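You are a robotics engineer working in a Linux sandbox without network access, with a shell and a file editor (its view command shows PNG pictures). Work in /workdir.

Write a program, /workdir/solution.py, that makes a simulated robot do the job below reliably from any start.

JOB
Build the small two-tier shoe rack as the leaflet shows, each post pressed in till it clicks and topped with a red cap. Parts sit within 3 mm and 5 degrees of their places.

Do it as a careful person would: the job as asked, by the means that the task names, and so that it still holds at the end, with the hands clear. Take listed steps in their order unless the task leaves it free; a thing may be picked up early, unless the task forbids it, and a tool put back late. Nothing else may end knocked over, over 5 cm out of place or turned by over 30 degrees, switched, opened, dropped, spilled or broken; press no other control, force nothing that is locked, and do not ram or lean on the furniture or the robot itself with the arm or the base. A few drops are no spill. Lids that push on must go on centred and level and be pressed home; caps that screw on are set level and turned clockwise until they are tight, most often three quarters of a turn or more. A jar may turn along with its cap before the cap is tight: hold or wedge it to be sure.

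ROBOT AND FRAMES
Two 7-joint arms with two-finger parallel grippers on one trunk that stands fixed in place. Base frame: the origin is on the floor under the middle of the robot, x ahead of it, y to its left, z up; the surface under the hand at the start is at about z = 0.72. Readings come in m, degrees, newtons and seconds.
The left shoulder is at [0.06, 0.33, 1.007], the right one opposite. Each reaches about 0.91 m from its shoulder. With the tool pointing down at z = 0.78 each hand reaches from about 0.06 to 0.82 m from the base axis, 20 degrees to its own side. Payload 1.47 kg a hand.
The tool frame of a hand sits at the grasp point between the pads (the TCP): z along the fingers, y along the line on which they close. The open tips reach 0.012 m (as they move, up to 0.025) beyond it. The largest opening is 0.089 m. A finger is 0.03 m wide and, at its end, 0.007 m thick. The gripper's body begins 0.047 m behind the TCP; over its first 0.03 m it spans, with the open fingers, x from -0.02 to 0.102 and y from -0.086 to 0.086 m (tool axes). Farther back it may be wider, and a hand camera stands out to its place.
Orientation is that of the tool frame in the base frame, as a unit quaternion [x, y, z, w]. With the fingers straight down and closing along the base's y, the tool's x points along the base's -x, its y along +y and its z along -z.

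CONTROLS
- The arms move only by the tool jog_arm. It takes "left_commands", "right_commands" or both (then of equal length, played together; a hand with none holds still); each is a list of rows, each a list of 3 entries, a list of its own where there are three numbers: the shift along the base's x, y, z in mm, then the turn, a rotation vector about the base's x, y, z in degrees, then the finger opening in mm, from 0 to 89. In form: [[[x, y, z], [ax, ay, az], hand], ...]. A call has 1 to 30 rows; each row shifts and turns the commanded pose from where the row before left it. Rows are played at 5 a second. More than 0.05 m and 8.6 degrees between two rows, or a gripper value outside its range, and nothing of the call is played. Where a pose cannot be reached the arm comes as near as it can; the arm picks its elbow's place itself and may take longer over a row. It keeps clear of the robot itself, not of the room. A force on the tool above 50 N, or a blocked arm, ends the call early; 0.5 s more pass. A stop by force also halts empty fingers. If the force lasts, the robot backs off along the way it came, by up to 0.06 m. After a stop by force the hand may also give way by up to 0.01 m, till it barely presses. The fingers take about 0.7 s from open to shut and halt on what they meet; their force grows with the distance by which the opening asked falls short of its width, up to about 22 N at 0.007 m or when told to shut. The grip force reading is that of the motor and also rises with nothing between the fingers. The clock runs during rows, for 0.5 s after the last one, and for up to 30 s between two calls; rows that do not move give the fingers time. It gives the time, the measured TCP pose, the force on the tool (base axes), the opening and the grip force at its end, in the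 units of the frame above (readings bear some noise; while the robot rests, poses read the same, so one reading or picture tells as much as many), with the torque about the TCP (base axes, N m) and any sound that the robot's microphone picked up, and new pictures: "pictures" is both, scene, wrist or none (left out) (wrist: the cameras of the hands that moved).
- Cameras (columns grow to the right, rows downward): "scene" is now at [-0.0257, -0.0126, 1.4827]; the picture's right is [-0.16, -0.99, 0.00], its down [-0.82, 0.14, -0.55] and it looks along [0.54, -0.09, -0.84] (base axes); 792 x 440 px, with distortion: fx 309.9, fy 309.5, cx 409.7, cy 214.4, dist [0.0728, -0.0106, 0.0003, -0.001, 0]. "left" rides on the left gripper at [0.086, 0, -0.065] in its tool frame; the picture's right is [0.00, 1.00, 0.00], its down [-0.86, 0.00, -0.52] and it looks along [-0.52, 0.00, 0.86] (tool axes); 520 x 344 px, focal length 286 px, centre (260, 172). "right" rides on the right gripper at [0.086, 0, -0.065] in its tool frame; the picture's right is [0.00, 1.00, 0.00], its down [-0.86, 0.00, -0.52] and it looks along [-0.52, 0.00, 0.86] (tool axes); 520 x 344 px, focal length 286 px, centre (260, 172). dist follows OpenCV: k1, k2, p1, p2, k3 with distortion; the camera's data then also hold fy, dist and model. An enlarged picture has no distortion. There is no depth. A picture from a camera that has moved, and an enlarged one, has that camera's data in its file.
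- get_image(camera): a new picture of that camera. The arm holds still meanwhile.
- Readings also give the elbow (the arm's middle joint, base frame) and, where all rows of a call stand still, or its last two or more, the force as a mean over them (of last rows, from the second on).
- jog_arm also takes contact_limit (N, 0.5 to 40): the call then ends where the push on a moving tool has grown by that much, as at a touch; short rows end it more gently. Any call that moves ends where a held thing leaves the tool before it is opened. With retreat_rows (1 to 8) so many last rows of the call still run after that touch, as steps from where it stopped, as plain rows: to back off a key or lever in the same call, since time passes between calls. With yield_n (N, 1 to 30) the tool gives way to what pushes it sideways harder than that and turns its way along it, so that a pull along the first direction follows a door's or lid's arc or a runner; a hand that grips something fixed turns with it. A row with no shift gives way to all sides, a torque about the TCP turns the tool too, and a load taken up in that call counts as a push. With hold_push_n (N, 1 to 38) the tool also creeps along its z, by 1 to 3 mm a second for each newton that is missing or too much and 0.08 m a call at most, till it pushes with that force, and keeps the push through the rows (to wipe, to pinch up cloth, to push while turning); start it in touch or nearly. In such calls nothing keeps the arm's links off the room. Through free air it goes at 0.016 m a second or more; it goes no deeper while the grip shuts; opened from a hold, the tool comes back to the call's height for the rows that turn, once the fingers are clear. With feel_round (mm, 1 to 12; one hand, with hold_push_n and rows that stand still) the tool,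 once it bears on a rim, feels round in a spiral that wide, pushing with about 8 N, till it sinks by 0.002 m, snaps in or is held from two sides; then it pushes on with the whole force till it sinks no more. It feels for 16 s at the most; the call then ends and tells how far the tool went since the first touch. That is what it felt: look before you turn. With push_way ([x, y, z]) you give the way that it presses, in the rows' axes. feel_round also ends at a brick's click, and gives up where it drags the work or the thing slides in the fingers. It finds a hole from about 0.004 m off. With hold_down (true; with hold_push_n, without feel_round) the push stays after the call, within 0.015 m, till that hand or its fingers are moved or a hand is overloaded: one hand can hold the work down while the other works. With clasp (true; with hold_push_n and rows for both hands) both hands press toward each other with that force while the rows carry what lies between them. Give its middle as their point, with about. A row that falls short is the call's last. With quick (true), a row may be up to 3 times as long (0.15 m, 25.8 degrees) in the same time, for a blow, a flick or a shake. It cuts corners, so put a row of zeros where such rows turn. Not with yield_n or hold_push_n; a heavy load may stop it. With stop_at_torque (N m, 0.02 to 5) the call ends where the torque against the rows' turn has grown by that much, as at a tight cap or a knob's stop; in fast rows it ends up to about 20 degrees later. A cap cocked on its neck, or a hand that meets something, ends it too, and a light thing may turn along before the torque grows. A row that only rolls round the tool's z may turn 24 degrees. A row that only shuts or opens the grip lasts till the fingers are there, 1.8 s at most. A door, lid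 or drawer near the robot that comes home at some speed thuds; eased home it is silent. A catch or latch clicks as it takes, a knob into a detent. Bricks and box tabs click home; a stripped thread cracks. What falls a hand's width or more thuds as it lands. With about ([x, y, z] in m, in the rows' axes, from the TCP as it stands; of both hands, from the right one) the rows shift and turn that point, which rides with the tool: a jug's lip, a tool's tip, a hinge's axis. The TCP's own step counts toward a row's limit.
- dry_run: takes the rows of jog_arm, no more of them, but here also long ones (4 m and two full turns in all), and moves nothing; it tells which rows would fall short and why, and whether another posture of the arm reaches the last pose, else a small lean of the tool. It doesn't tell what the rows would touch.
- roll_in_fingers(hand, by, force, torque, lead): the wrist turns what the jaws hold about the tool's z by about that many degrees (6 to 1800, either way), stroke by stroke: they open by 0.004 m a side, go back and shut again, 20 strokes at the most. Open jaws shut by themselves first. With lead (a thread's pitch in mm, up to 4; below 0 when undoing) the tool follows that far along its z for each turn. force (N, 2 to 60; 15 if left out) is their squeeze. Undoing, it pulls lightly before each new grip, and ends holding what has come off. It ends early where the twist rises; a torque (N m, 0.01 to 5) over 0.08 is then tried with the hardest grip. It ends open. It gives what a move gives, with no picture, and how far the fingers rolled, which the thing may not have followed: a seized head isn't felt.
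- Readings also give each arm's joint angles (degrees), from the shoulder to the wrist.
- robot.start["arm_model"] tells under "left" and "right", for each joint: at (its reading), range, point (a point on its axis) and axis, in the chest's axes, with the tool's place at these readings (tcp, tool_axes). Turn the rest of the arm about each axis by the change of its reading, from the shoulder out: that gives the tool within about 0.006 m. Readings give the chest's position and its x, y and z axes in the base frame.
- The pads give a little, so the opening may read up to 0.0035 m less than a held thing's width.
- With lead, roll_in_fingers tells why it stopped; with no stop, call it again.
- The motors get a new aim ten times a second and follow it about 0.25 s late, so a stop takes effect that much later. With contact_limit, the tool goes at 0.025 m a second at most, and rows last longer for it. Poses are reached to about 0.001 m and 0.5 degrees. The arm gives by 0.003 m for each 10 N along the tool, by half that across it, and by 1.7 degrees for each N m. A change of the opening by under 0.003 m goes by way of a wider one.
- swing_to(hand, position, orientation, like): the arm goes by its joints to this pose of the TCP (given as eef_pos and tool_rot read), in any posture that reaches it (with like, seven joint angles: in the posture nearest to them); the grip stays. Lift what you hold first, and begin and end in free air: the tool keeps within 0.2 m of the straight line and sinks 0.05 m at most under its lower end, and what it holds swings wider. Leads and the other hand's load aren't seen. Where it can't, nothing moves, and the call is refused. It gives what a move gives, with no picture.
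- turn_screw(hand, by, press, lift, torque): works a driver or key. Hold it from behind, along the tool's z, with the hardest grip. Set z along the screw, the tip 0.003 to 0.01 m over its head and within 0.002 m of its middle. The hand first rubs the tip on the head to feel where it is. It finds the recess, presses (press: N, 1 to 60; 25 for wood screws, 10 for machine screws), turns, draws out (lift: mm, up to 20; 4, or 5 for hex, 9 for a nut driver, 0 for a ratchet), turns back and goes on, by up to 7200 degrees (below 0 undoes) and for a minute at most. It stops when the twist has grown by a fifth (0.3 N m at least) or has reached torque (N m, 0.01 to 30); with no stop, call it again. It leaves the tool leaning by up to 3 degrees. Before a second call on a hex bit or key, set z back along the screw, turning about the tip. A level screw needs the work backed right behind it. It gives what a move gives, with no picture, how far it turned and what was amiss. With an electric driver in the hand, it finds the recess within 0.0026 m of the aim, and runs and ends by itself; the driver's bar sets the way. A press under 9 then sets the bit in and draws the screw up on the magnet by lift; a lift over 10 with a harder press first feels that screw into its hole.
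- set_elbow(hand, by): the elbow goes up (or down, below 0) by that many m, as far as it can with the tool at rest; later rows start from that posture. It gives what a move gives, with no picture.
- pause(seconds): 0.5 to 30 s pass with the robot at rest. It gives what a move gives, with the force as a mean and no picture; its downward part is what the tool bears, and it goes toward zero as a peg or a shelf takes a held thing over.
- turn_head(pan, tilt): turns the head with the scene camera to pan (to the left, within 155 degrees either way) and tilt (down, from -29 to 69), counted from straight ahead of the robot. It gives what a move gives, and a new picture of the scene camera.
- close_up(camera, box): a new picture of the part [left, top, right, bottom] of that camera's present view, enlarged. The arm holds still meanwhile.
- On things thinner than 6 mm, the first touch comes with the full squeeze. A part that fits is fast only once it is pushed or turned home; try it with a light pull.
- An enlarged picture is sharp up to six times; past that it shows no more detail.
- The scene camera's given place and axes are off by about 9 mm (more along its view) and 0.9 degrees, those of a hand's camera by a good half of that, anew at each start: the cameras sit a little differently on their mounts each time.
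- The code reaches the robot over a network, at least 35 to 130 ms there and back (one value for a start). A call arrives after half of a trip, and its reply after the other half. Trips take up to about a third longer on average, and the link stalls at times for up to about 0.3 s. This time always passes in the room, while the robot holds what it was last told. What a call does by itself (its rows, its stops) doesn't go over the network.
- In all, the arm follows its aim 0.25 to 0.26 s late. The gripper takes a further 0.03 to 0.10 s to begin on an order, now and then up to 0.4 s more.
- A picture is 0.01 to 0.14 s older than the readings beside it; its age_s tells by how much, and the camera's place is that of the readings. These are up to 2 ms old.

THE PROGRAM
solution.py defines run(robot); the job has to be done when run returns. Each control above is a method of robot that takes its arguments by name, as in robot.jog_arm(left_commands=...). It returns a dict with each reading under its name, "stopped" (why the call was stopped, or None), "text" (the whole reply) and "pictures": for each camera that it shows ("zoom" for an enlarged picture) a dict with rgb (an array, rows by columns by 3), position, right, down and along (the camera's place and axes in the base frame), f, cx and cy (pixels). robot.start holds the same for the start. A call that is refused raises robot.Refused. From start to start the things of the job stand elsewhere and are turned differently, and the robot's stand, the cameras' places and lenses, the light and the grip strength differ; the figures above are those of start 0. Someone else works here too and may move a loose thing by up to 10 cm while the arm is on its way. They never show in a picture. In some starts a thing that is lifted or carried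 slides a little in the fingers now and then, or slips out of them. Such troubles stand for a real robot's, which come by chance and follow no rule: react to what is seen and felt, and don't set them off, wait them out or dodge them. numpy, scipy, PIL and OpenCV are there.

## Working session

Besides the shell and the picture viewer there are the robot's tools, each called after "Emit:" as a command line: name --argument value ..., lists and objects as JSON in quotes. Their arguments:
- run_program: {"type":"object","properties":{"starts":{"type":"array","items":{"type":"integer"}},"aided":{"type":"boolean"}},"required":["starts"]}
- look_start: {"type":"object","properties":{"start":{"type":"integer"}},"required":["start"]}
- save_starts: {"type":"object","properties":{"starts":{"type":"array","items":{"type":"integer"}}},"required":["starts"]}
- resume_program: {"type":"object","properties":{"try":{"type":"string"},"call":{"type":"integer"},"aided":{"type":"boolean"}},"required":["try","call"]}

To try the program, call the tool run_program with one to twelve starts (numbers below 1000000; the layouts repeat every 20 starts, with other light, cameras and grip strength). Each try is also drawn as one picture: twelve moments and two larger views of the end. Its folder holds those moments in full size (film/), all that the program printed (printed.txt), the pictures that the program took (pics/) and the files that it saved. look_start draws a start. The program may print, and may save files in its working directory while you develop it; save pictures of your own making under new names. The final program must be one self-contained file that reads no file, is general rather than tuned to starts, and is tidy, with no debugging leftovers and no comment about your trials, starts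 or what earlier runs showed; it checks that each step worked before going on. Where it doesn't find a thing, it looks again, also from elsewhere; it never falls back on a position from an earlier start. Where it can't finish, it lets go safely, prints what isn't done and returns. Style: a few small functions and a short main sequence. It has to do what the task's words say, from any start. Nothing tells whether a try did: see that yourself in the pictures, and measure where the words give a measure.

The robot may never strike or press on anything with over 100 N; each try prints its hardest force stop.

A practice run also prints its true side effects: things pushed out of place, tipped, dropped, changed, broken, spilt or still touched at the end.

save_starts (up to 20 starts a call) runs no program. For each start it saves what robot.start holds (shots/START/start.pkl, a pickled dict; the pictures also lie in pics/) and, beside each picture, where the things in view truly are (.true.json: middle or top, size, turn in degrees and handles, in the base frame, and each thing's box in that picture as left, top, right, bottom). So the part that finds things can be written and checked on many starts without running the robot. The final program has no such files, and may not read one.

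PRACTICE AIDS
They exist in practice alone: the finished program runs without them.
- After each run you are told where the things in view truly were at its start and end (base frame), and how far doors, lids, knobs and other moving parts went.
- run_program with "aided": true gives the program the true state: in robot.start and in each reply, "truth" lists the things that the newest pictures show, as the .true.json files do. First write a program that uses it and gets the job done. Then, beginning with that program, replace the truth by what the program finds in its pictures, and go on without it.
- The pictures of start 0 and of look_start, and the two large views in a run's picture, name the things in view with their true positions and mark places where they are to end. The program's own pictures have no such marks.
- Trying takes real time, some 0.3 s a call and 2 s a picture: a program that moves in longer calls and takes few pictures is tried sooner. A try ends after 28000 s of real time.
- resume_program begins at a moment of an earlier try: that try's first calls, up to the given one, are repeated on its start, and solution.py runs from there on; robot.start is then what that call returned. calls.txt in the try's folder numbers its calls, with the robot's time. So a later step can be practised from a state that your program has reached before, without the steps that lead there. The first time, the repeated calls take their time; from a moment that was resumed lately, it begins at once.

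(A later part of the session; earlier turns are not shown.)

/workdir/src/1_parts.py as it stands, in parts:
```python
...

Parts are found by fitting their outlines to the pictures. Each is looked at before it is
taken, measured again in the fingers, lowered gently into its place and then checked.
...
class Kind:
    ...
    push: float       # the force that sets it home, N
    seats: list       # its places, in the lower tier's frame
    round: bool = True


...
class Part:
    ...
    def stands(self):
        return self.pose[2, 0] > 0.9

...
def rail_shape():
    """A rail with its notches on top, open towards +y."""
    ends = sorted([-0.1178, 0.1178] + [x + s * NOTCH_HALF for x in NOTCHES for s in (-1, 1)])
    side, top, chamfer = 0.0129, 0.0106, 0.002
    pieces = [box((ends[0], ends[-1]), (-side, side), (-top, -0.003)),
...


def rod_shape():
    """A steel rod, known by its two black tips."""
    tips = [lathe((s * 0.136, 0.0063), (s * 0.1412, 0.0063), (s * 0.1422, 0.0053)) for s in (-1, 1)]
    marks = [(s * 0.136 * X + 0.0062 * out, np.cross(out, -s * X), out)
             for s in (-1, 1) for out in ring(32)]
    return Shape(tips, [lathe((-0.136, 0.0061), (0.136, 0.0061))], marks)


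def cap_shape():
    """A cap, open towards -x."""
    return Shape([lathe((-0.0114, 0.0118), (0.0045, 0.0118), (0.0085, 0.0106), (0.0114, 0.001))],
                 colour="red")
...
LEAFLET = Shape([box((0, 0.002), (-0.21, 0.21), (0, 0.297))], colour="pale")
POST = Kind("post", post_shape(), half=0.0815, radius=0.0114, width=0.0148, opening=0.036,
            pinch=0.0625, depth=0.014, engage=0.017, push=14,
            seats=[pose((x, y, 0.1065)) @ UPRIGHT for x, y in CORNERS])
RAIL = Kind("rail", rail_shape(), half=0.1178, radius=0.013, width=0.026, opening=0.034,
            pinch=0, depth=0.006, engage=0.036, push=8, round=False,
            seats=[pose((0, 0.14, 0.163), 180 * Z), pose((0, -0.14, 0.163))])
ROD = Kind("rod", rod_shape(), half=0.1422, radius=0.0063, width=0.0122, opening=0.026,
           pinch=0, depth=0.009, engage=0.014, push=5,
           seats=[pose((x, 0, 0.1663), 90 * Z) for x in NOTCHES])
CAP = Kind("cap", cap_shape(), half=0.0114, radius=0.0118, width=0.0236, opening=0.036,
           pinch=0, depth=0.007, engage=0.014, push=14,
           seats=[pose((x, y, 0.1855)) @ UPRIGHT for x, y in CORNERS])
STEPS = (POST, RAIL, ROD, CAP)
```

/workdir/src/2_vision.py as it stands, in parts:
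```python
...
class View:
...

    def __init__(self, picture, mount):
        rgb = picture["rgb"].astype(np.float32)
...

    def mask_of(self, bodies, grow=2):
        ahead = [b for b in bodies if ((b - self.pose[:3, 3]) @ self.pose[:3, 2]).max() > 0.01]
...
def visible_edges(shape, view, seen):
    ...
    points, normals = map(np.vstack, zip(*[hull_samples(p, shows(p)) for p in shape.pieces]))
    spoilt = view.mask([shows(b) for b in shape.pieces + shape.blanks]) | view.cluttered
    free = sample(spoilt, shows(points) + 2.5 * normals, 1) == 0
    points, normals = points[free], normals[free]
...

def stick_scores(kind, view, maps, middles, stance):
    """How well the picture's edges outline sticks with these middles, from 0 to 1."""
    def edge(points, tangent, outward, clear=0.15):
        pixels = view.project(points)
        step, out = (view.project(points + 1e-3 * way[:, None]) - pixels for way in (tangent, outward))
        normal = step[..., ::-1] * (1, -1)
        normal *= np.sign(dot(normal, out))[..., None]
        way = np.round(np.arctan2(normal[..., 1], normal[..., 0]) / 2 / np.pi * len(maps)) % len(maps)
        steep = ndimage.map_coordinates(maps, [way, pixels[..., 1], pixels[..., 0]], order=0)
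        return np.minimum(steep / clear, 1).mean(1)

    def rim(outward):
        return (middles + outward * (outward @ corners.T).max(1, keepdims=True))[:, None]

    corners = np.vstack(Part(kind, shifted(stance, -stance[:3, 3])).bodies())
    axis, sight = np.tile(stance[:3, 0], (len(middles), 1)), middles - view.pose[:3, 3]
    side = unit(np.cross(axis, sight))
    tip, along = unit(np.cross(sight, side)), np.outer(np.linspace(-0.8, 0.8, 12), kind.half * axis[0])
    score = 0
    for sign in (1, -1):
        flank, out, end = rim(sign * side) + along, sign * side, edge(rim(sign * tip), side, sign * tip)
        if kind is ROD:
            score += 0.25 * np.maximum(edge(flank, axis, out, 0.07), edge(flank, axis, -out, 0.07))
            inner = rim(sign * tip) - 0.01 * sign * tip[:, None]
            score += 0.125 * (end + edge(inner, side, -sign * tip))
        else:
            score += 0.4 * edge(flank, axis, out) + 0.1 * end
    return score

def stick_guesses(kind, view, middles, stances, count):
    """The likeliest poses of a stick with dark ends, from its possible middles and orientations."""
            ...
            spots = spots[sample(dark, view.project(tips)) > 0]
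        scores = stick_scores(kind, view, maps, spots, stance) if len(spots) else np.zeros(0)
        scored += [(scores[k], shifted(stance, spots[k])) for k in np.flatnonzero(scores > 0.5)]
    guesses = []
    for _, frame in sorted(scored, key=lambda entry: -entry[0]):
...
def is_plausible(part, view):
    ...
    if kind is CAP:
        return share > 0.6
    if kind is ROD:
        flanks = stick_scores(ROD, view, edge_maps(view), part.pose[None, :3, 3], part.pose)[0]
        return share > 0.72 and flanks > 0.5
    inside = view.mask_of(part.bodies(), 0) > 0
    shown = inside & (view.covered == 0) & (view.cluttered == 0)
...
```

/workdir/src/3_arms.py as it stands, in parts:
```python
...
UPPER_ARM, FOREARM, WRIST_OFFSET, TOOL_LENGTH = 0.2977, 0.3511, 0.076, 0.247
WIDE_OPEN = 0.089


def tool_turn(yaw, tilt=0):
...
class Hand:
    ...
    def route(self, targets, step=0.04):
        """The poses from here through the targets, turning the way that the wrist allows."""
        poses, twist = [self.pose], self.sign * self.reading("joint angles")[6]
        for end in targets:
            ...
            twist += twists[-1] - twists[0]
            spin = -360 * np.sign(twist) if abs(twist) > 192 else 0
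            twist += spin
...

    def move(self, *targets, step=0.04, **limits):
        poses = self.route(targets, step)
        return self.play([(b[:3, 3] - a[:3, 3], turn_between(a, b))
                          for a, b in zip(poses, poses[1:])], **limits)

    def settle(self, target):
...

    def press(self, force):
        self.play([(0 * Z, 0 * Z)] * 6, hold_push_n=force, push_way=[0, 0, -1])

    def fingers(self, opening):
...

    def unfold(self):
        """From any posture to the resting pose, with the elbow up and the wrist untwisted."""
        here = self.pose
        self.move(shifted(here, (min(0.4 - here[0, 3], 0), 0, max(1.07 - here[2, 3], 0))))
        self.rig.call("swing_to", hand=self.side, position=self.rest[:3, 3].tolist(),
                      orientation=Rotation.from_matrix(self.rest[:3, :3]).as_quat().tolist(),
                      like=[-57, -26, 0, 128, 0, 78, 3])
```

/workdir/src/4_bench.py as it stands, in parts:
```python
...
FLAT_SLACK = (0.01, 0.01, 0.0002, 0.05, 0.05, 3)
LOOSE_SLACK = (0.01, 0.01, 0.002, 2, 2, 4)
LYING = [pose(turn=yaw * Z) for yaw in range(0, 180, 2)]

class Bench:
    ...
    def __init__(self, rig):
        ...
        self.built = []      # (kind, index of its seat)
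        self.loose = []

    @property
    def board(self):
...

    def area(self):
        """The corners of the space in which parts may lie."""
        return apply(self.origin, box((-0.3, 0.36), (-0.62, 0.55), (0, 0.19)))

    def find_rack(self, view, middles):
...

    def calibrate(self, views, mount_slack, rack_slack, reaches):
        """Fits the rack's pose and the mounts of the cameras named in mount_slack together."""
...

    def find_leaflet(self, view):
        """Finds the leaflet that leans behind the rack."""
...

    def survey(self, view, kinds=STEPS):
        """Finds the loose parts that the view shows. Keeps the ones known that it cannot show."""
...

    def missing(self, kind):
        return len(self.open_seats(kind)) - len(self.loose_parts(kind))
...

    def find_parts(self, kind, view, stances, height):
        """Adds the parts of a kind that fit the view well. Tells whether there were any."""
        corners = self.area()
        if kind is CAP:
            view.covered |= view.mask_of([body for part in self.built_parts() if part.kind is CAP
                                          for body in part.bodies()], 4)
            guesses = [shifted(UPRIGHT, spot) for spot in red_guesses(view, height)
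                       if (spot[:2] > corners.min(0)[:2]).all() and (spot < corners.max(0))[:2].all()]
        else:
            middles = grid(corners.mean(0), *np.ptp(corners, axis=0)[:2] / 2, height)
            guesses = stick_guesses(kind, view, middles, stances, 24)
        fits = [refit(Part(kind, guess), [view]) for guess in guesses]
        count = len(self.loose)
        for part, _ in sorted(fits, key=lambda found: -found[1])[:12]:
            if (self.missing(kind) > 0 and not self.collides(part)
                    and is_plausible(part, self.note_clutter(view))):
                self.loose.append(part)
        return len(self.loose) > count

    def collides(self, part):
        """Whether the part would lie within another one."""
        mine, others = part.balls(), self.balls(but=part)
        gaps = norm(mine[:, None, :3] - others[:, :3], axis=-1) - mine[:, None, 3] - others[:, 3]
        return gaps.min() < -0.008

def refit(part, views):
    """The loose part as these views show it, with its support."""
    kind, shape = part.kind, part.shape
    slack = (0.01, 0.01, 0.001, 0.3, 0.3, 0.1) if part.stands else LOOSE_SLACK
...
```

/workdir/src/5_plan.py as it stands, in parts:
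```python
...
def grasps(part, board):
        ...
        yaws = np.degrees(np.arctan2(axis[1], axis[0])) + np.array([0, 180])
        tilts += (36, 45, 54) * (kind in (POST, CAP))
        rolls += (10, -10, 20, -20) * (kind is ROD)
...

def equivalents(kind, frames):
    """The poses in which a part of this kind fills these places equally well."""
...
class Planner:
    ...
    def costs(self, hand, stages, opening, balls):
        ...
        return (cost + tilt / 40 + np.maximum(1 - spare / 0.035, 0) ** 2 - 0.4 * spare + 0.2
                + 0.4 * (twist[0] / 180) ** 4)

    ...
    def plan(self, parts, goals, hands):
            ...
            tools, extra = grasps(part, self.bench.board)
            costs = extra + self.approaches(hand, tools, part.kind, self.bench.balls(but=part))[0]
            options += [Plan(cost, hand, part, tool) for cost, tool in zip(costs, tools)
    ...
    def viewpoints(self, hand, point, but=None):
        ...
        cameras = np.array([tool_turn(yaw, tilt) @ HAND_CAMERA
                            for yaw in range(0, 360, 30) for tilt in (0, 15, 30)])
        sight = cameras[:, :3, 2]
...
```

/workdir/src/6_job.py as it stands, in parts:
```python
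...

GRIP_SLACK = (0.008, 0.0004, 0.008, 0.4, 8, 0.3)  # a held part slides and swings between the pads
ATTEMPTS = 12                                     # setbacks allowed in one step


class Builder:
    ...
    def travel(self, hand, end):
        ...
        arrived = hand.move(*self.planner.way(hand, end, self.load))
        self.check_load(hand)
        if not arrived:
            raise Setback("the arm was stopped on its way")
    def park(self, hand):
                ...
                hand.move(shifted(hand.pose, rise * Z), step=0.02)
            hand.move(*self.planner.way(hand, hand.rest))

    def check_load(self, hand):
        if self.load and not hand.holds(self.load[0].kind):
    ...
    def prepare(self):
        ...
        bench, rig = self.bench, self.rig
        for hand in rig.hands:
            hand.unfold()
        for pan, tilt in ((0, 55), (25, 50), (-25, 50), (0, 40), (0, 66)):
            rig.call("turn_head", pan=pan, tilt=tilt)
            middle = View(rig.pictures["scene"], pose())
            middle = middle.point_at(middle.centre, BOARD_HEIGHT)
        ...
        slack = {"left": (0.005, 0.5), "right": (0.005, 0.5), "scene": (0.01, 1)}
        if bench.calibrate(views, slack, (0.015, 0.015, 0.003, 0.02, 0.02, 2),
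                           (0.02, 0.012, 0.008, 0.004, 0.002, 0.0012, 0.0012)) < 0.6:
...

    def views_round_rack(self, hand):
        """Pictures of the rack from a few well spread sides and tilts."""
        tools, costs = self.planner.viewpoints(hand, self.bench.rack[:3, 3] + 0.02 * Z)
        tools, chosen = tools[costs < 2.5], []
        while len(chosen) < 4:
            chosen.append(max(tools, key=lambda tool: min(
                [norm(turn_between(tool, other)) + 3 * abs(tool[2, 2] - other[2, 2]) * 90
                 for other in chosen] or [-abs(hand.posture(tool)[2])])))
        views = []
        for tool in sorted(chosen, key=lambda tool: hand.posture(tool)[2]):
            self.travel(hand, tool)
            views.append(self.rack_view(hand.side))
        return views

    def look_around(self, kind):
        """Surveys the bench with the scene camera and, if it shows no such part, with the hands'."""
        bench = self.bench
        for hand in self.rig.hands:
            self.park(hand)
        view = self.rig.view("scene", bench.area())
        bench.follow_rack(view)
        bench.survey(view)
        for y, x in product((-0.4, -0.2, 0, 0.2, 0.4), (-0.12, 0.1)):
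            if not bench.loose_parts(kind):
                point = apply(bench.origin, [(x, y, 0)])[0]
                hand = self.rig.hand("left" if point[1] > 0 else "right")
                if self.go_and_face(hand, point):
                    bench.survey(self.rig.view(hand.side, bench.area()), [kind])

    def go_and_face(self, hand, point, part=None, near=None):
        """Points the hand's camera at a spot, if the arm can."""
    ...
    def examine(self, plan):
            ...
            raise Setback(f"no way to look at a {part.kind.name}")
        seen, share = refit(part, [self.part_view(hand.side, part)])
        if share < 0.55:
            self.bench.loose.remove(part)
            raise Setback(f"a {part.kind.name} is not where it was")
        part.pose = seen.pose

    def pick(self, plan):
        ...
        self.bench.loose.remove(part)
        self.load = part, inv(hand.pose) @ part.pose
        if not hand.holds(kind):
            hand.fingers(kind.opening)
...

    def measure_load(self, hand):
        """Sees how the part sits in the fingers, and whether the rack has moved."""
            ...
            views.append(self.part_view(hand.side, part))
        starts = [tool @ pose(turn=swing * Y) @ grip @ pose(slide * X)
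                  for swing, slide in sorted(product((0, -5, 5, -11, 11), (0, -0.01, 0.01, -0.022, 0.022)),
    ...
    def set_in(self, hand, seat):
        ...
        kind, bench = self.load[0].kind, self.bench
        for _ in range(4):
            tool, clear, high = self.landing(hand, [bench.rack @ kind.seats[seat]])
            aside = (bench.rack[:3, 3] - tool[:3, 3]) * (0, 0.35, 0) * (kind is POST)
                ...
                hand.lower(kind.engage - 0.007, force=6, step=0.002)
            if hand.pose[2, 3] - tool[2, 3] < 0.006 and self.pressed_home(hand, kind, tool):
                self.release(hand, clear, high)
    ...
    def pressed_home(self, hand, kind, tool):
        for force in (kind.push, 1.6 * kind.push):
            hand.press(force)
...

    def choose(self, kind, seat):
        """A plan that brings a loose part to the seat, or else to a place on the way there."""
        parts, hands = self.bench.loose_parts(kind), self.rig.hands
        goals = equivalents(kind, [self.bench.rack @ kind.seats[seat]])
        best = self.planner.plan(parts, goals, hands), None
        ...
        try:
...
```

View /workdir/m.png

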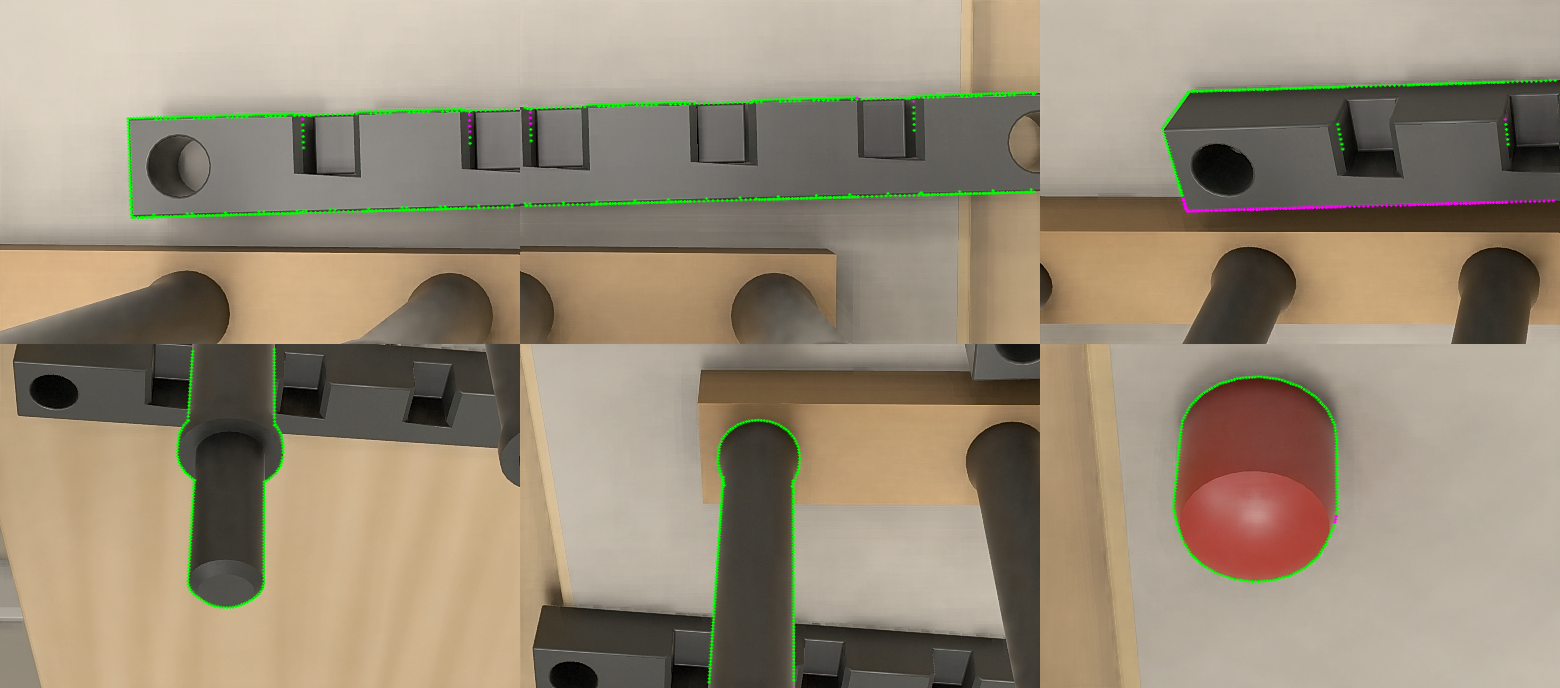

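```bash
cd /workdir && df -h . | tail -1 && python3 - <<'E'
def sub(p,*pairs):
    s=open(p).read()
    for a,b in pairs:
        assert a in s,(p,a); s=s.replace(a,b)
    open(p,'w').write(s)
def cut(p,a,b,new):
    s=open(p).read(); i=s.index(a); j=s.index(b,i) if b else len(s); open(p,'w').write(s[:i]+new+s[j:])

# ---- parts
p='src/1_parts.py'
sub(p,("[-0.1178, 0.1178]","[-0.118, 0.118]"),("0.0129, 0.0106, 0.002","0.0131, 0.0105, 0.002"),
 ("(s * 0.136, 0.0063), (s * 0.1412, 0.0063), (s * 0.1422, 0.0053)","(s * 0.1365, 0.0063), (s * 0.1417, 0.0063), (s * 0.1427, 0.0053)"),
 ("s * 0.136 * X","s * 0.1365 * X"),("(-0.136, 0.0061), (0.136, 0.0061)","(-0.1365, 0.0061), (0.1365, 0.0061)"),
 ("(-0.0114, 0.0118), (0.0045, 0.0118), (0.0085, 0.0106), (0.0114, 0.001)","(-0.0116, 0.012), (0.0046, 0.012), (0.0086, 0.0107), (0.0116, 0.001)"),
 ("    seats: list       # its places, in the lower tier's frame\n","    heights: tuple    # of its middle over the board as it rests: as delivered, then elsewhere\n    seats: list       # its places, in the lower tier's frame\n"),
 ("        return self.pose[2, 0] > 0.9","        return abs(self.pose[2, 0]) > 0.9"))
cut(p,'POST = Kind','STEPS','''POST = Kind("post", post_shape(), half=0.0815, radius=0.0114, width=0.0148, opening=0.036,
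            pinch=0.0625, depth=0.015, engage=0.017, push=9, heights=(0.0825, 0.0114, 0.0004),
            seats=[pose((x, y, 0.1065)) @ UPRIGHT for x, y in CORNERS])
RAIL = Kind("rail", rail_shape(), half=0.118, radius=0.013, width=0.026, opening=0.034,
            pinch=0, depth=0.009, engage=0.036, push=7, heights=(0.0108, -0.0002), round=False,
            seats=[pose((0, 0.14, 0.163), 180 * Z), pose((0, -0.14, 0.163))])
ROD = Kind("rod", rod_shape(), half=0.1427, radius=0.0063, width=0.0122, opening=0.026,
           pinch=0, depth=0.013, engage=0.014, push=5, heights=(0.016, 0.0063, -0.0047),
           seats=[pose((x, 0, 0.1663), 90 * Z) for x in NOTCHES])
CAP = Kind("cap", cap_shape(), half=0.0116, radius=0.012, width=0.0236, opening=0.036,
           pinch=0, depth=0.0095, engage=0.014, push=10, heights=(0.0116, 0.0006),
           seats=[pose((x, y, 0.1855)) @ UPRIGHT for x, y in CORNERS])
''')

# ---- vision
p='src/2_vision.py'
sub(p,("    spoilt = view.mask([shows(b) for b in shape.pieces + shape.blanks]) | view.cluttered\n",
       "    spoilt = view.mask([shows(body) for body in shape.pieces + shape.blanks])\n    if shape.colour == \"dark\":\n        spoilt |= view.cluttered\n"),
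 ('''    def mask_of(self''','''    def shows(self, points):
        """Whether these points lie in the picture with nothing known in the way."""
        return not sample(self.covered | self.cluttered, self.project(points), 1).any()

    def mask_of(self'''))
cut(p,'def stick_scores','def stick_guesses','''def stick_scores(kind, view, maps, middles, stance):
    """How well the picture's edges show the flanks and the ends of sticks with these middles."""
    def edge(points, tangent, outward):
        pixels = view.project(points)
        step, out = (view.project(points + 1e-3 * way[:, None]) - pixels for way in (tangent, outward))
        normal = step[..., ::-1] * (1, -1)
        normal *= np.sign(dot(normal, out))[..., None]
        way = np.round(np.arctan2(normal[..., 1], normal[..., 0]) / 2 / np.pi * len(maps)) % len(maps)
        return ndimage.map_coordinates(maps, [way, pixels[..., 1], pixels[..., 0]], order=0)

    def rim(outward):
        return (middles + outward * (outward @ corners.T).max(1, keepdims=True))[:, None]

    corners = np.vstack(Part(kind, shifted(stance, -stance[:3, 3])).bodies())
    axis, sight = np.tile(stance[:3, 0], (len(middles), 1)), middles - view.pose[:3, 3]
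    side = unit(np.cross(axis, sight))
    tip, along = unit(np.cross(sight, side)), np.outer(np.linspace(-0.8, 0.8, 12), kind.half * axis[0])
    flanks = [edge(rim(s * side) + along, axis, s * side) for s in (1, -1)]
    ends = [edge(rim(s * tip), side, s * tip) for s in (1, -1)]
    if kind is ROD:  # shiny steel: any edge that runs along it counts, and so do its tips' inner ends
        flanks = [1.5 * np.max([edge(rim(out * side) + along, axis, s * side)
                                for out in (-1, 0, 1) for s in (1, -1)], axis=0)]
        ends += [edge(rim(s * tip) - 0.01 * s * tip[:, None], side, -s * tip) for s in (1, -1)]
    return [np.minimum(np.hstack(edges) / 0.15, 1).mean(1) for edges in (flanks, ends)]


''')
sub(p,('''        scores = stick_scores(kind, view, maps, spots, stance) if len(spots) else np.zeros(0)
        scored += [(scores[k], shifted(stance, spots[k])) for k in np.flatnonzero(scores > 0.5)]
''','''        if len(spots):
            flanks, ends = stick_scores(kind, view, maps, spots, stance)
            scores = flanks * ends if kind is ROD else 0.8 * flanks + 0.2 * ends
            scored += [(scores[k], shifted(stance, spots[k])) for k in np.flatnonzero(scores > 0.45)]
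'''),
('''        return share > 0.6
    if kind is ROD:
        flanks = stick_scores(ROD, view, edge_maps(view), part.pose[None, :3, 3], part.pose)[0]
        return share > 0.72 and flanks > 0.5
''','''        return share > 0.4
    if kind is ROD:
        flanks, _ = stick_scores(ROD, view, edge_maps(view), part.pose[None, :3, 3], part.pose)
        return share > 0.7 and flanks[0] > 0.7
'''))
s=open(p).read()
s+='''

def cap_end_agrees(frame, view):
    """Whether the end of a cap that faces the camera shows a dark bore just if it should."""
    facing = frame[:3, 0] @ unit(view.pose[:3, 3] - frame[:3, 3])
    bore, rim = (np.median(sample(view.light["dark"], view.project(apply(frame, lathe((x, radius))))))
                 for x, radius in [(np.sign(facing) * CAP.half, r) for r in (0.005, 0.0095)])
    return abs(facing) < 0.3 or (bore < 0.7 * rim) == (facing < 0)


def refit(part, views, board):
    """The loose part as these views show it, resting on the board or the table, and its support."""
    kind, frames = part.kind, [part.pose]

    def fitted(start, rise):
        lean, turn = (0.3, 0.1) if Part(kind, start).stands else (1.5, 4 if kind is not CAP else 20)
        return fit(part.shape, start, views, (0.01, 0.01, rise, lean, lean, turn))

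    def merit(frame):
        if kind is CAP:
            return support(kind.shape, frame, views) + 0.5 * cap_end_agrees(frame, views[0])
        return support(part.shape, frame, views, lambda edges: edges.is_mark, 0.15)

    if kind is RAIL:
        frames.append(part.pose @ HALF_TURN)
    if kind is CAP and views[0].camera != "scene":
        stances = [UPRIGHT, inv(UPRIGHT)] + [pose(turn=yaw * Z) for yaw in range(0, 360, 30)]
        frames = [shifted(stance, part.pose[:3, 3]) for stance in stances]
    frame = max((fitted(start, 0.005) for start in frames), key=merit)
    drop = min((frame[2, 3] - board - height for height in kind.heights), key=abs)
    if abs(drop) < 0.0055:
        sight = frame[:3, 3] - views[0].pose[:3, 3]
        frame = fitted(shifted(frame, -drop * sight / sight[2]), 0.0002)
    return Part(kind, frame), support(part.shape, frame, views)
'''
open(p,'w').write(s)

# ---- arms
p='src/3_arms.py'
sub(p,("abs(twist) > 192","abs(twist) > 184"),
('''        poses = self.route(targets, step)
        return self.play([(b[:3, 3] - a[:3, 3], turn_between(a, b))
                          for a, b in zip(poses, poses[1:])], **limits)
''','''        """Goes through the targets. Tells whether it arrived."""
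        poses = self.route(targets, step)
        self.play([(b[:3, 3] - a[:3, 3], turn_between(a, b)) for a, b in zip(poses, poses[1:])])
        return distance(self.pose, poses[-1]) < 0.012 and norm(turn_between(self.pose, poses[-1])) < 4
'''),("def move(self, *targets, step=0.04, **limits)","def move(self, *targets, step=0.04)"),
('''    def press(self, force):
        self.play([(0 * Z, 0 * Z)] * 6, hold_push_n=force, push_way=[0, 0, -1])
''','''    def press(self, force, **feeling):
        self.play([(0 * Z, 0 * Z)] * 6, hold_push_n=force, push_way=[0, 0, -1], **feeling)
'''),
("WIDE_OPEN = 0.089\n","WIDE_OPEN = 0.089\nREST_JOINTS = [-57, -26, 0, 128, 0, 78, 3]\n"))
cut(p,'    def unfold',None,'''    def unfold(self):
        """Swings to the resting pose, with the elbow up and the wrist untwisted."""
        if abs(self.reading("joint angles") - REST_JOINTS).max() > 15:
            self.rig.call("swing_to", hand=self.side, position=self.rest[:3, 3].tolist(),
                          orientation=Rotation.from_matrix(self.rest[:3, :3]).as_quat().tolist(),
                          like=REST_JOINTS)
''')

# ---- bench
p='src/4_bench.py'
sub(p,("LOOSE_SLACK = (0.01, 0.01, 0.002, 2, 2, 4)\n",""),("        self.loose = []\n","        self.loose = []\n        self.refuted = []    # finds that a close look did not bear out\n"),
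('''    def area(self):
        """The corners of the space in which parts may lie."""
        return apply(self.origin, box((-0.3, 0.36), (-0.62, 0.55), (0, 0.19)))
''','''    def area(self, sideways=(-0.62, 0.56)):
        """The corners of the space in which parts may lie, or of a stretch of it."""
        return apply(self.origin, np.vstack([box((-0.27, 0.34), sideways, (0,)),
                                             box((0.2,), np.clip(sideways, -0.42, 0.2), (0.17,))]))
'''))
cut(p,'    def survey','    def missing','''    def survey(self, view):
        """Checks the loose parts that the view should show, and searches it for the missing ones."""
        view.covered |= view.mask_of(self.leaflet_bodies(), 1)
        for part in list(self.loose):
            if self.note_clutter(view, but=part).shows(apply(part.pose, np.outer((-1, 0, 1), X) * part.kind.half)):
                part.pose = fit(part.shape, part.pose, [view], FLAT_SLACK)
                if support(part.shape, part.pose, [view]) < 0.45:
                    self.loose.remove(part)
        searches = [(POST, [UPRIGHT], 0), (RAIL, LYING, 0), (ROD, LYING, 0), (CAP, [UPRIGHT], 0),
                    (POST, LYING, 1), (ROD, LYING, 1)]
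        for kind, stances, level in searches:
            while self.missing(kind) > 0:
                if not self.find_parts(kind, self.note_clutter(view), stances, kind.heights[level]):
                    break

''')
cut(p,'    def find_parts','    def collides','''    def find_parts(self, kind, view, stances, height):
        """Adds the parts of a kind that fit the view well. Tells whether there were any."""
        low, high = self.area().min(0)[:2], self.area().max(0)[:2]
        if kind is CAP:
            view.covered |= view.mask_of([body for part in self.built_parts() if part.kind is CAP
                                          for body in part.bodies()], 4)
            guesses = [shifted(UPRIGHT, spot) for spot in red_guesses(view, self.board + height)
                       if (low < spot[:2]).all() and (spot[:2] < high).all()]
        else:
            middles = grid((low + high) / 2, *(high - low) / 2, self.board + height)
            middles = middles[sample(view.covered, view.project(middles), 1) == 0]
            guesses = stick_guesses(kind, view, middles, stances, 16)
        fits = [refit(Part(kind, guess), [view], self.board) for guess in guesses]
        count = len(self.loose)
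        for part, _ in sorted(fits, key=lambda found: -found[1]):
            refuted = any(other.kind is kind and distance(other.pose, part.pose) < 0.015
                          for other in self.refuted)
            if (self.missing(kind) > 0 and not refuted and not self.collides(part)
                    and is_plausible(part, self.note_clutter(view))):
                self.loose.append(part)
        return len(self.loose) > count

''')
s=open(p).read(); open(p,'w').write(s[:s.index('\n\ndef refit')])

# ---- plan
p='src/5_plan.py'
sub(p,("(36, 45, 54)","(36, 44, 52, 60)"),("for tilt in (0, 15, 30)]","for tilt in (-12, 0, 15, 30)]"),
("0.4 * (twist[0] / 180) ** 4)","0.7 * (twist[0] / 180) ** 6)"),
("            costs = extra + self.approaches(","            extra = extra + 1.5 * distance(part.pose, goals[0])\n            costs = extra + self.approaches("),
('''def equivalents''','''def centred(grip):
    """A part's pose in the tool's frame once the pads have centred it and squared it up."""
    along, across = unit(grip[:3, 0] * (1, 0, 1)), np.copysign(1, grip[1, 1]) * Y
    return pose_of_axes(grip[:3, 3] * (1, 0, 1), along, across, np.cross(along, across))


def equivalents'''))

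# ---- job
p='src/6_job.py'
sub(p,('''GRIP_SLACK = (0.008, 0.0004, 0.008, 0.4, 8, 0.3)  # a held part slides and swings between the pads
ATTEMPTS = 12                                     # setbacks allowed in one step
''','''FIRM_GRIP = (0.0007, 0.0002, 0.0015, 0.1, 0.4, 0.1)  # how well a held part's pose is known
SLID_GRIP = (0.008, 0.0003, 0.008, 0.2, 8, 0.2)      # and once it has slid or swung between the pads
ATTEMPTS = 10                                        # setbacks allowed in one step
'''),
('''            hand.move(*self.planner.way(hand, hand.rest))
''','''            hand.move(*self.planner.way(hand, hand.rest))
            hand.unfold()
'''),
('''        for hand in rig.hands:
            hand.unfold()
''','''        for hand in rig.hands:
            here = hand.pose
            hand.move(shifted(here, (min(0.4 - here[0, 3], 0), 0, max(1.07 - here[2, 3], 0))))
            hand.unfold()
'''),
("(0.015, 0.015, 0.003, 0.02, 0.02, 2)","(0.015, 0.015, 0.001, 0.02, 0.02, 2)"),
("        self.load = part, inv(hand.pose) @ part.pose\n        if not","        self.load = part, centred(inv(hand.pose) @ part.pose)\n        if not"),
('''            if hand.pose[2, 3] - tool[2, 3] < 0.006 and''','''            if hand.pose[2, 3] - tool[2, 3] > 0.006 and attempt > 0:
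                hand.press(kind.push, feel_round=4)
            if hand.pose[2, 3] - tool[2, 3] < 0.006 and'''),("for _ in range(4):\n            tool, clear","for attempt in range(1, 5):\n            tool, clear"),
("for force in (kind.push, 1.6 * kind.push)","for force in (kind.push, 2 * kind.push)"),
('''    def choose(self, kind, seat):
        """A plan that brings a loose part to the seat, or else to a place on the way there."""
        parts, hands = self.bench.loose_parts(kind), self.rig.hands
''','''    def choose(self, kind, seat, parts):
        """A plan that brings one of the parts to the seat, or else to a place on the way there."""
        hands = self.rig.hands
'''),
('''        plan, stop = self.choose(kind, seat)
        self.examine(plan)
        goal = self.bench.rack @ kind.seats[seat] if stop is None else stop
        plan = self.planner.plan([plan.part], equivalents(kind, [goal]), [plan.hand])
        if plan is None:
            raise Setback(f"a {kind.name} lies otherwise than it seemed")
''','''        plan, _ = self.choose(kind, seat, self.bench.loose_parts(kind))
        self.examine(plan)
        plan, stop = self.choose(kind, seat, [plan.part])
'''),
('''        seen, share = refit(part, [self.part_view(hand.side, part)])
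        if share < 0.55:
            self.bench.loose.remove(part)
            raise Setback(f"a {part.kind.name} is not where it was")
        part.pose = seen.pose
''','''        views = [self.part_view(hand.side, part, 0.025)]
        for shift in 0.01 * np.array([0 * X, X, -X, Y, -Y]):
            seen, share = refit(Part(part.kind, shifted(part.pose, shift)), views, self.bench.board)
            if share > 0.65 and is_plausible(seen, views[0]):
                part.pose = seen.pose
                return
        self.bench.loose.remove(part)
        self.bench.refuted.append(part)
        raise Setback(f"a {part.kind.name} is not where it was")
'''))
cut(p,'    def views_round_rack','    def go_and_face','''    def views_round_rack(self, hand):
        """Pictures of the rack from all round, by turns slanted and from above."""
        tools, costs = self.planner.viewpoints(hand, self.bench.rack[:3, 3] + 0.02 * Z)
        twists, tilts = hand.posture(tools)[2], np.degrees(np.arcsin(tools[:, 2, 0]))
        views = []
        for twist, tilt in ((-130, -12), (-65, 30), (0, -12), (65, 30), (130, -12)):
            self.travel(hand, tools[np.argmin(costs + abs(twists - twist) / 40 + abs(tilts - tilt) / 12)])
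            views.append(self.rack_view(hand.side))
        return views

    def look_around(self, kind):
        """Surveys the bench with the scene camera and, while such parts are missing, the hands'."""
        bench = self.bench
        for hand in self.rig.hands:
            self.park(hand)
        bench.follow_rack(self.rack_view("scene"))
        for sideways in ((-0.62, 0.02), (-0.08, 0.56)):
            bench.survey(self.rig.view("scene", bench.area(sideways)))
        for y, x in product((-0.42, -0.24, 0, 0.24, 0.42), (-0.14, 0.1)):
            if not bench.loose_parts(kind) or kind is POST and bench.missing(kind):
                point = apply(bench.origin, [(x, y, 0)])[0]
                hand = self.rig.hand("left" if point[1] > 0 else "right")
                hand.asked = WIDE_OPEN
                if self.go_and_face(hand, point):
                    bench.survey(self.rig.view(hand.side, box(*[(-1, 1)] * 3) + point))
        if not bench.loose_parts(kind):
            bench.refuted.clear()

''')
cut(p,'        starts = [tool @ pose(turn=swing','        self.check_load(hand)\n        if share < 0.4','''        pads = tool @ pose(0.013 * Z)
        part.pose, share = best_fit(kind.shape, [part.pose], views, FIRM_GRIP, axes=pads)
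        slides = sorted(product((0, 0.012, -0.012, 0.03, -0.03), (0, 0.01), (0, 6, -6, 14, -14)),
                        key=lambda slide: norm(np.multiply(slide, (100, 100, 0.15))))
        starts = [pads @ pose((x, 0, z), swing * Y) @ inv(pads) @ tool @ grip for x, z, swing in slides]
        slid = best_fit(kind.shape, starts[:1 if share > 0.7 else None], views, SLID_GRIP, 0.75, axes=pads)
        if slid[1] > share + 0.12:
            part.pose, share = slid
''')
E
cat > wrap.py <<'E'
"""Development wrapper: logs calls, estimates against the truth, and overlays."""
import pickle,time,traceback,os,numpy as np,cv2,rack
from rack import *
OUT=None; CALLS=[]; TRUTH={}; N=[0]; T=[0]; DIR='.'; B=[None]; LAST={}
KIND={k.name:k for k in STEPS}
def log(*a):
    OUT.write(f'{N[0]:3d} {T[0]:4.0f} '+' '.join(str(x) for x in a)+'\n'); OUT.flush()
def state(b):
    c=b.bench
    return dict(rack=c.rack,origin=c.origin,leaflet=c.leaflet,built=[(k.name,s) for k,s in c.built],loose=[(p.kind.name,p.pose.copy()) for p in c.loose],mounts=dict(b.rig.mounts),
                load=b.load and (b.load[0].kind.name,b.load[1].copy()),asked=[h.asked for h in b.rig.hands])
def restore(b,s):
    c=b.bench; c.rack,c.origin,c.leaflet=s['rack'],s['origin'],s['leaflet']; c.built=[(KIND[k],i) for k,i in s['built']]; c.loose=[Part(KIND[k],p) for k,p in s['loose']]; b.rig.mounts=s['mounts']
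    b.load=s['load'] and (Part(KIND[s['load'][0]],pose()),s['load'][1])
    for h,a in zip(b.rig.hands,s['asked']): h.asked=a
def slim(r):
    r=dict(r); P={}
    for k,v in (r.get('pictures') or {}).items():
        os.makedirs(f'{DIR}/v',exist_ok=True); cv2.imwrite(f'{DIR}/v/{N[0]:03d}_{k}.jpg',v['rgb'][...,::-1],[1,97,cv2.IMWRITE_JPEG_SAMPLING_FACTOR,cv2.IMWRITE_JPEG_SAMPLING_FACTOR_444]); P[k]={a:b for a,b in v.items() if a!='rgb'}
    r['pictures']=P; return r
class Proxy:
    def __init__(s,robot): s.r=robot; s.start=robot.start; s.Refused=robot.Refused; CALLS.append(('start',{},slim(robot.start),None))
    def __getattr__(s,name):
        def f(**k):
            st=B[0] and state(B[0])
            try: r=getattr(s.r,name)(**k)
            except s.Refused as e: N[0]+=1; log('  REFUSED',name,str(e)[:200]); CALLS.append((name,k,{},st)); raise
            N[0]+=1; T[0]=r.get('time',T[0]); CALLS.append((name,k,slim(r),st))
            if r.get('pictures') and 'truth' in r: TRUTH['t']=r['truth']
            odd=[l for l in r['text'].split('\n') if l and not l.startswith(('left_','right_','left joints','right joints','time','chest','head')) and 'has an f' not in l and 'as much as was asked' not in l and l!='heard: snap']
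            if odd: log('  !',name,' | '.join(odd)[:230])
            if N[0]%50==0: pickle.dump(CALLS,open(f'{DIR}/calls.pkl','wb'))
            return r
        return f
def mm(v): return np.round(np.array(v)*1000,1).tolist()
def err(name,T):
    L=[t for t in TRUTH.get('t',[]) if name in t['name']]
    if not L: return ''
    t=min(L,key=lambda t:norm(np.array(t['centre'])-T[:3,3])); d=T[:3,3]-t['centre']+((0,0,.021) if name=='tier' else 0*Z)
    return f"err{mm(d)}"+(f" y{t['yaw']:.0f}" if name in('rail','rod') else '')+(f" t{t['tilt']}" if t['tilt'] and name!='rod' else '')
def desc(T):
    el=np.degrees(np.arcsin(np.clip(T[2,0],-1,1)))
    return f'{np.round(T[:3,3]*1000).astype(int).tolist()}'+(f' az{np.degrees(np.arctan2(T[1,0],T[0,0])):.1f}' if abs(el)<80 else '')+f' el{el:.0f}'
def tool(T): return f'yaw{(np.degrees(np.arctan2(-T[0,1],T[1,1])))%360:.0f} tilt{np.degrees(np.arcsin(T[2,0])):.0f}'+(f' roll{np.degrees(np.arcsin(T[2,1])):.0f}' if abs(T[2,1])>.05 else '')
def J(h): return 'J'+str(np.round(h.reading('joint angles')).astype(int).tolist()).replace(' ','')
def draw(items,v,g=.7):
    im=(255*(v.rgb[...,::-1]/255.)**g).astype(np.uint8).copy(); im[v.covered>0]=im[v.covered>0]*.75+(50,0,0)
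    for shape,T in items:
        seen=inv(v.pose)@T; e=match_edges(shape,v,seen,.002); ok=(abs(e.misfit(v,seen))<np.maximum(.0008,e.scale))&(e.strength>0)
        for p,o in zip(v.pixels(apply(seen,e.points)),ok): cv2.circle(im,tuple(np.round(p*16).astype(int)),14,(0,255,0) if o else (255,0,255),-1,cv2.LINE_AA,4)
    return im
def save(tag,items,views):
    for k,v in enumerate(views): cv2.imwrite(f'{DIR}/dbg_{N[0]:03d}_{tag}{k}.jpg',draw(items,v))
def hook(owner,name,after=None,before=None,always=None):
    f=getattr(owner,name)
    def g(*a,**k):
        if before: before(*a,**k)
        try: r=f(*a,**k)
        except Setback:
            if always: always(*a,**k)
            raise
        if after: after(r,*a,**k)
        return r
    setattr(owner,name,g)
def install():
    hook(View,'__init__',lambda r,v,p,m:setattr(v,'rgb',p['rgb']))
    hook(Builder,'__init__',lambda r,b,*a:B.__setitem__(0,b))
    hook(rack,'support',lambda r,shape,frame,views,among=None,*a:among or LAST.update(s=r,shape=shape,frame=frame,views=views))
    hook(Setback,'__init__',lambda r,s,m:log('SETBACK',m))
    def cal(r,b,views,ms,*a):
        if len(ms)>1 or r<.65: log('  cal',f'{r:.2f}',mm(b.rack[:3,3]),desc(b.rack),err('tier',b.rack),{c[0]:mm(b.rig.mounts[c][:3,3]) for c in ms} if len(ms)>1 else ''); save('cal',[(b.rack_shape(),b.rack)],views)
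    hook(Bench,'calibrate',cal)
    hook(Bench,'find_leaflet',lambda r,b,v:support(LEAFLET,b.leaflet,[v])>.8 or log('  leaflet',desc(b.leaflet),f"{LAST['s']:.2f}"))
    def sur0(b,v): LAST['loose']=list(b.loose)
    def sur(r,b,v,*a):
        f=lambda p:f"{p.kind.name}{np.round(p.pose[:2,3]*1000).astype(int).tolist()}".replace(' ','')+(f'{np.degrees(np.arctan2(p.pose[1,0],p.pose[0,0])):.0f}' if p.kind is RAIL else '')
        log('survey',v.camera,*['+'+f(p) for p in b.loose if p not in LAST['loose']],*['-'+f(p) for p in LAST['loose'] if p not in b.loose],'missing',[b.missing(k) for k in STEPS])
        v.cluttered=v.mask([]); save('survey',[(p.shape,p.pose) for p in b.loose],[v])
    hook(Bench,'survey',sur,sur0)
    def ch(r,b,k,s,parts): LAST['choice']=f"{k.name} {s} {r[0].hand.side} {r[0].cost:.2f} {desc(r[0].part.pose)} {tool(r[0].grasp)} {'' if r[1] is None else 'via '+desc(r[1])}"
    hook(Builder,'choose',ch)
    def ex0(b,p): LAST['seen']=f"look {LAST['s']:.2f} {err(p.part.kind.name,p.part.pose)}"; save('look',[(LAST['shape'],LAST['frame'])],LAST['views'])
    hook(Builder,'examine',lambda r,b,p:ex0(b,p),None,lambda b,p:(ex0(b,p),log('  ',LAST['choice'],LAST['seen'])))
    hook(Builder,'pick',lambda r,b,p:log('  picked',p.hand.reading('opening'),J(p.hand)),lambda b,p:log('PICK',LAST['choice'],LAST['seen']))
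    def ml0(b,h): LAST['grip']=b.load[1].copy()
    def ml(r,b,h):
        if not b.load: return
        p=b.load[0]; g=inv(h.pose)@p.pose; v=LAST['views']
        log('  held',*[f'{support(p.kind.shape,p.pose,[x]):.2f}' for x in v],'slid',mm(g[:3,3]-LAST['grip'][:3,3]),f"{turn_between(LAST['grip'],g)[1]:.1f}",err(p.kind.name,p.pose),tool(h.pose),J(h))
        save('held',[(p.kind.shape,p.pose)],v)
    hook(Builder,'measure_load',ml,ml0,lambda b,h:ml(0,b,h))
    hook(Hand,'lower',lambda r,h,d,force,step:r or log('    touch',mm(h.pose[2,3]),force))
    def mv(r,h,*t,**k):
        if not r or distance(h.pose,t[-1])>.004: log('    short',h.side,mm(h.pose[:3,3]-t[-1][:3,3]),f'{norm(turn_between(h.pose,t[-1])):.1f}',J(h))
    hook(Hand,'move',mv)
    hook(Builder,'pressed_home',lambda r,b,h,k,t:LAST.update(pr=f"{r} {mm(h.pose[:3,3]-t[:3,3])} F{h.reading('contact_force').tolist()}") or r or log('  pressed',LAST['pr']))
    def cf(r,b,h,k,s):
        log('  set',LAST.get('pr'),'conf',f"{LAST['s']:.2f}",mm(LAST['frame'][:3,3]-(b.bench.rack@k.seats[s])[:3,3]),err(k.name,b.bench.rack@k.seats[s]),'rack',mm(b.bench.rack[:2,3]-b.bench.origin[:2,3])); save('conf',[(k.shape,LAST['frame'])],LAST['views'])
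    hook(Builder,'confirm',cf,None,lambda *a:cf(0,*a))
def run(robot,main=None):
    global OUT
    OUT=open(f'{DIR}/log.txt','w'); install(); t=time.time(); c=time.process_time()
    try: (main or rack.run)(Proxy(robot))
    except Exception: log(traceback.format_exc()[-1500:]); print('CRASH')
    finally:
        log('END real',round(time.time()-t),'cpu',round(time.process_time()-c)); pickle.dump(CALLS,open(f'{DIR}/calls.pkl','wb'))
E
cat > t1.py <<'E'
import pickle,time,wrap,sys
from wrap import *
wrap.OUT=sys.stdout; wrap.DIR='/tmp'; install()
D=pickle.load(open('runs/006_start0/views.pkl','rb'))
x=pickle.load(open('cal0.pkl','rb'))
class Rb: start=pickle.load(open('shots/0/start.pkl','rb'))
b=Builder(Rb); B=b.bench
v=View(D[1][2],pose(x[16:19],np.degrees(x[19:22]))); v.camera='scene'; t=time.time()
print(B.find_rack(v,grid((.5,0),.33,.45,.743)),B.rack[:3,3],time.time()-t); B.origin=B.rack
B.find_leaflet(v); B.survey(v); print(time.time()-t); B.survey(v); print(time.time()-t)
M={'left':pose((.0028,-.0029,-.0066),(-.02,.15,-.33)),'right':pose((.0067,.0016,-.0041),(-.63,.02,-.36))}
for i,k,F in ((21,CAP,pose((.3,-.25,.7426))@UPRIGHT),(20,CAP,pose((.3,-.25,.7426))@UPRIGHT),(9,RAIL,pose((.51,-.33,.7418),181*Z)),(14,RAIL,pose((.51,-.33,.7418),181*Z)),(28,ROD,pose((.442,.188,.747))),(17,POST,pose((.342,-.372,.8135))@UPRIGHT)):
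    w=View(D[i][2],M[D[i][1]]); w.camera=D[i][1]; t=time.time(); p,s=refit(Part(k,F),[w],.731); print(k.name,mm(p.pose[:3,3]),desc(p.pose),round(s,2),is_plausible(p,w),round(time.time()-t,2))
for k in STEPS:
    for s in range(len(k.seats)):
        p,stop=b.choose(k,s,B.loose_parts(k)); B.loose.remove(p.part); B.built.append((k,s)); print(LAST['choice'])
E
./build.sh dev; python3 t1.py
```

```text
/dev/vda        252G  1.5G   80G   2% /
True [ 0.4626144 -0.0306261  0.731    ] 2.12514591217041
  0    0 survey scene +post[542,-372] +post[472,-373] +post[403,-373] +post[333,-374] +rail[506,-331]2 +rail[383,-476]175 +rod[426,330] +rod[426,282] +rod[426,208] +rod[353,290] +cap[310,-112] +cap[298,106] +cap[295,-253] +cap[270,-34] missing [0, 0, 0, 0]
5.937524795532227
  0    0 survey scene missing [0, 0, 0, 0]
6.047433614730835
cap [298.5, -244.9, 742.5] [299, -245, 743] az85.9 el1 0.98 True 0.15
cap [298.3, -249.3, 742.5] [298, -249, 743] el90 1.0 True 0.06
rail [514.1, -332.4, 741.8] [514, -332, 742] az2.3 el-0 0.88 False 0.04
rail [515.0, -332.5, 741.8] [515, -333, 742] az1.6 el-1 0.69 True 0.03
rod [440.5, 185.7, 747.1] [440, 186, 747] az0.1 el-0 0.82 True 0.05
post [340.2, -374.9, 813.5] [340, -375, 813] el90 0.84 True 0.02
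post 0 right 1.21 [472, -373, 813] el89 yaw180 tilt-0 
post 1 right 0.94 [333, -374, 813] el89 yaw165 tilt-0 
post 2 right 0.59 [542, -372, 813] el89 yaw180 tilt-0 
post 3 right 0.49 [403, -373, 813] el89 yaw180 tilt-0 
rail 0 right 1.17 [506, -331, 742] az2.1 el-1 yaw182 tilt-0 
rail 1 right 1.05 [383, -476, 731] az175.1 el-0 yaw175 tilt-0 
rod 0 left 0.71 [426, 208, 747] az169.8 el-0 yaw170 tilt-0 
rod 1 left 1.55 [426, 330, 747] az0.7 el-2 yaw181 tilt-0 roll10 
rod 2 left 3.85 [426, 282, 747] az0.6 el-2 yaw181 tilt-0 roll20 
rod 3 left 1.10 [353, 290, 747] az0.4 el3 yaw180 tilt-0 
cap 0 left 1.14 [270, -34, 732] el90 yaw120 tilt-0 
cap 1 right 1.13 [295, -253, 732] el90 yaw195 tilt-0 
cap 2 right 1.54 [310, -112, 732] el90 yaw315 tilt-12 
cap 3 right 2.11 [298, 106, 732] el90 yaw345 tilt-24 
```

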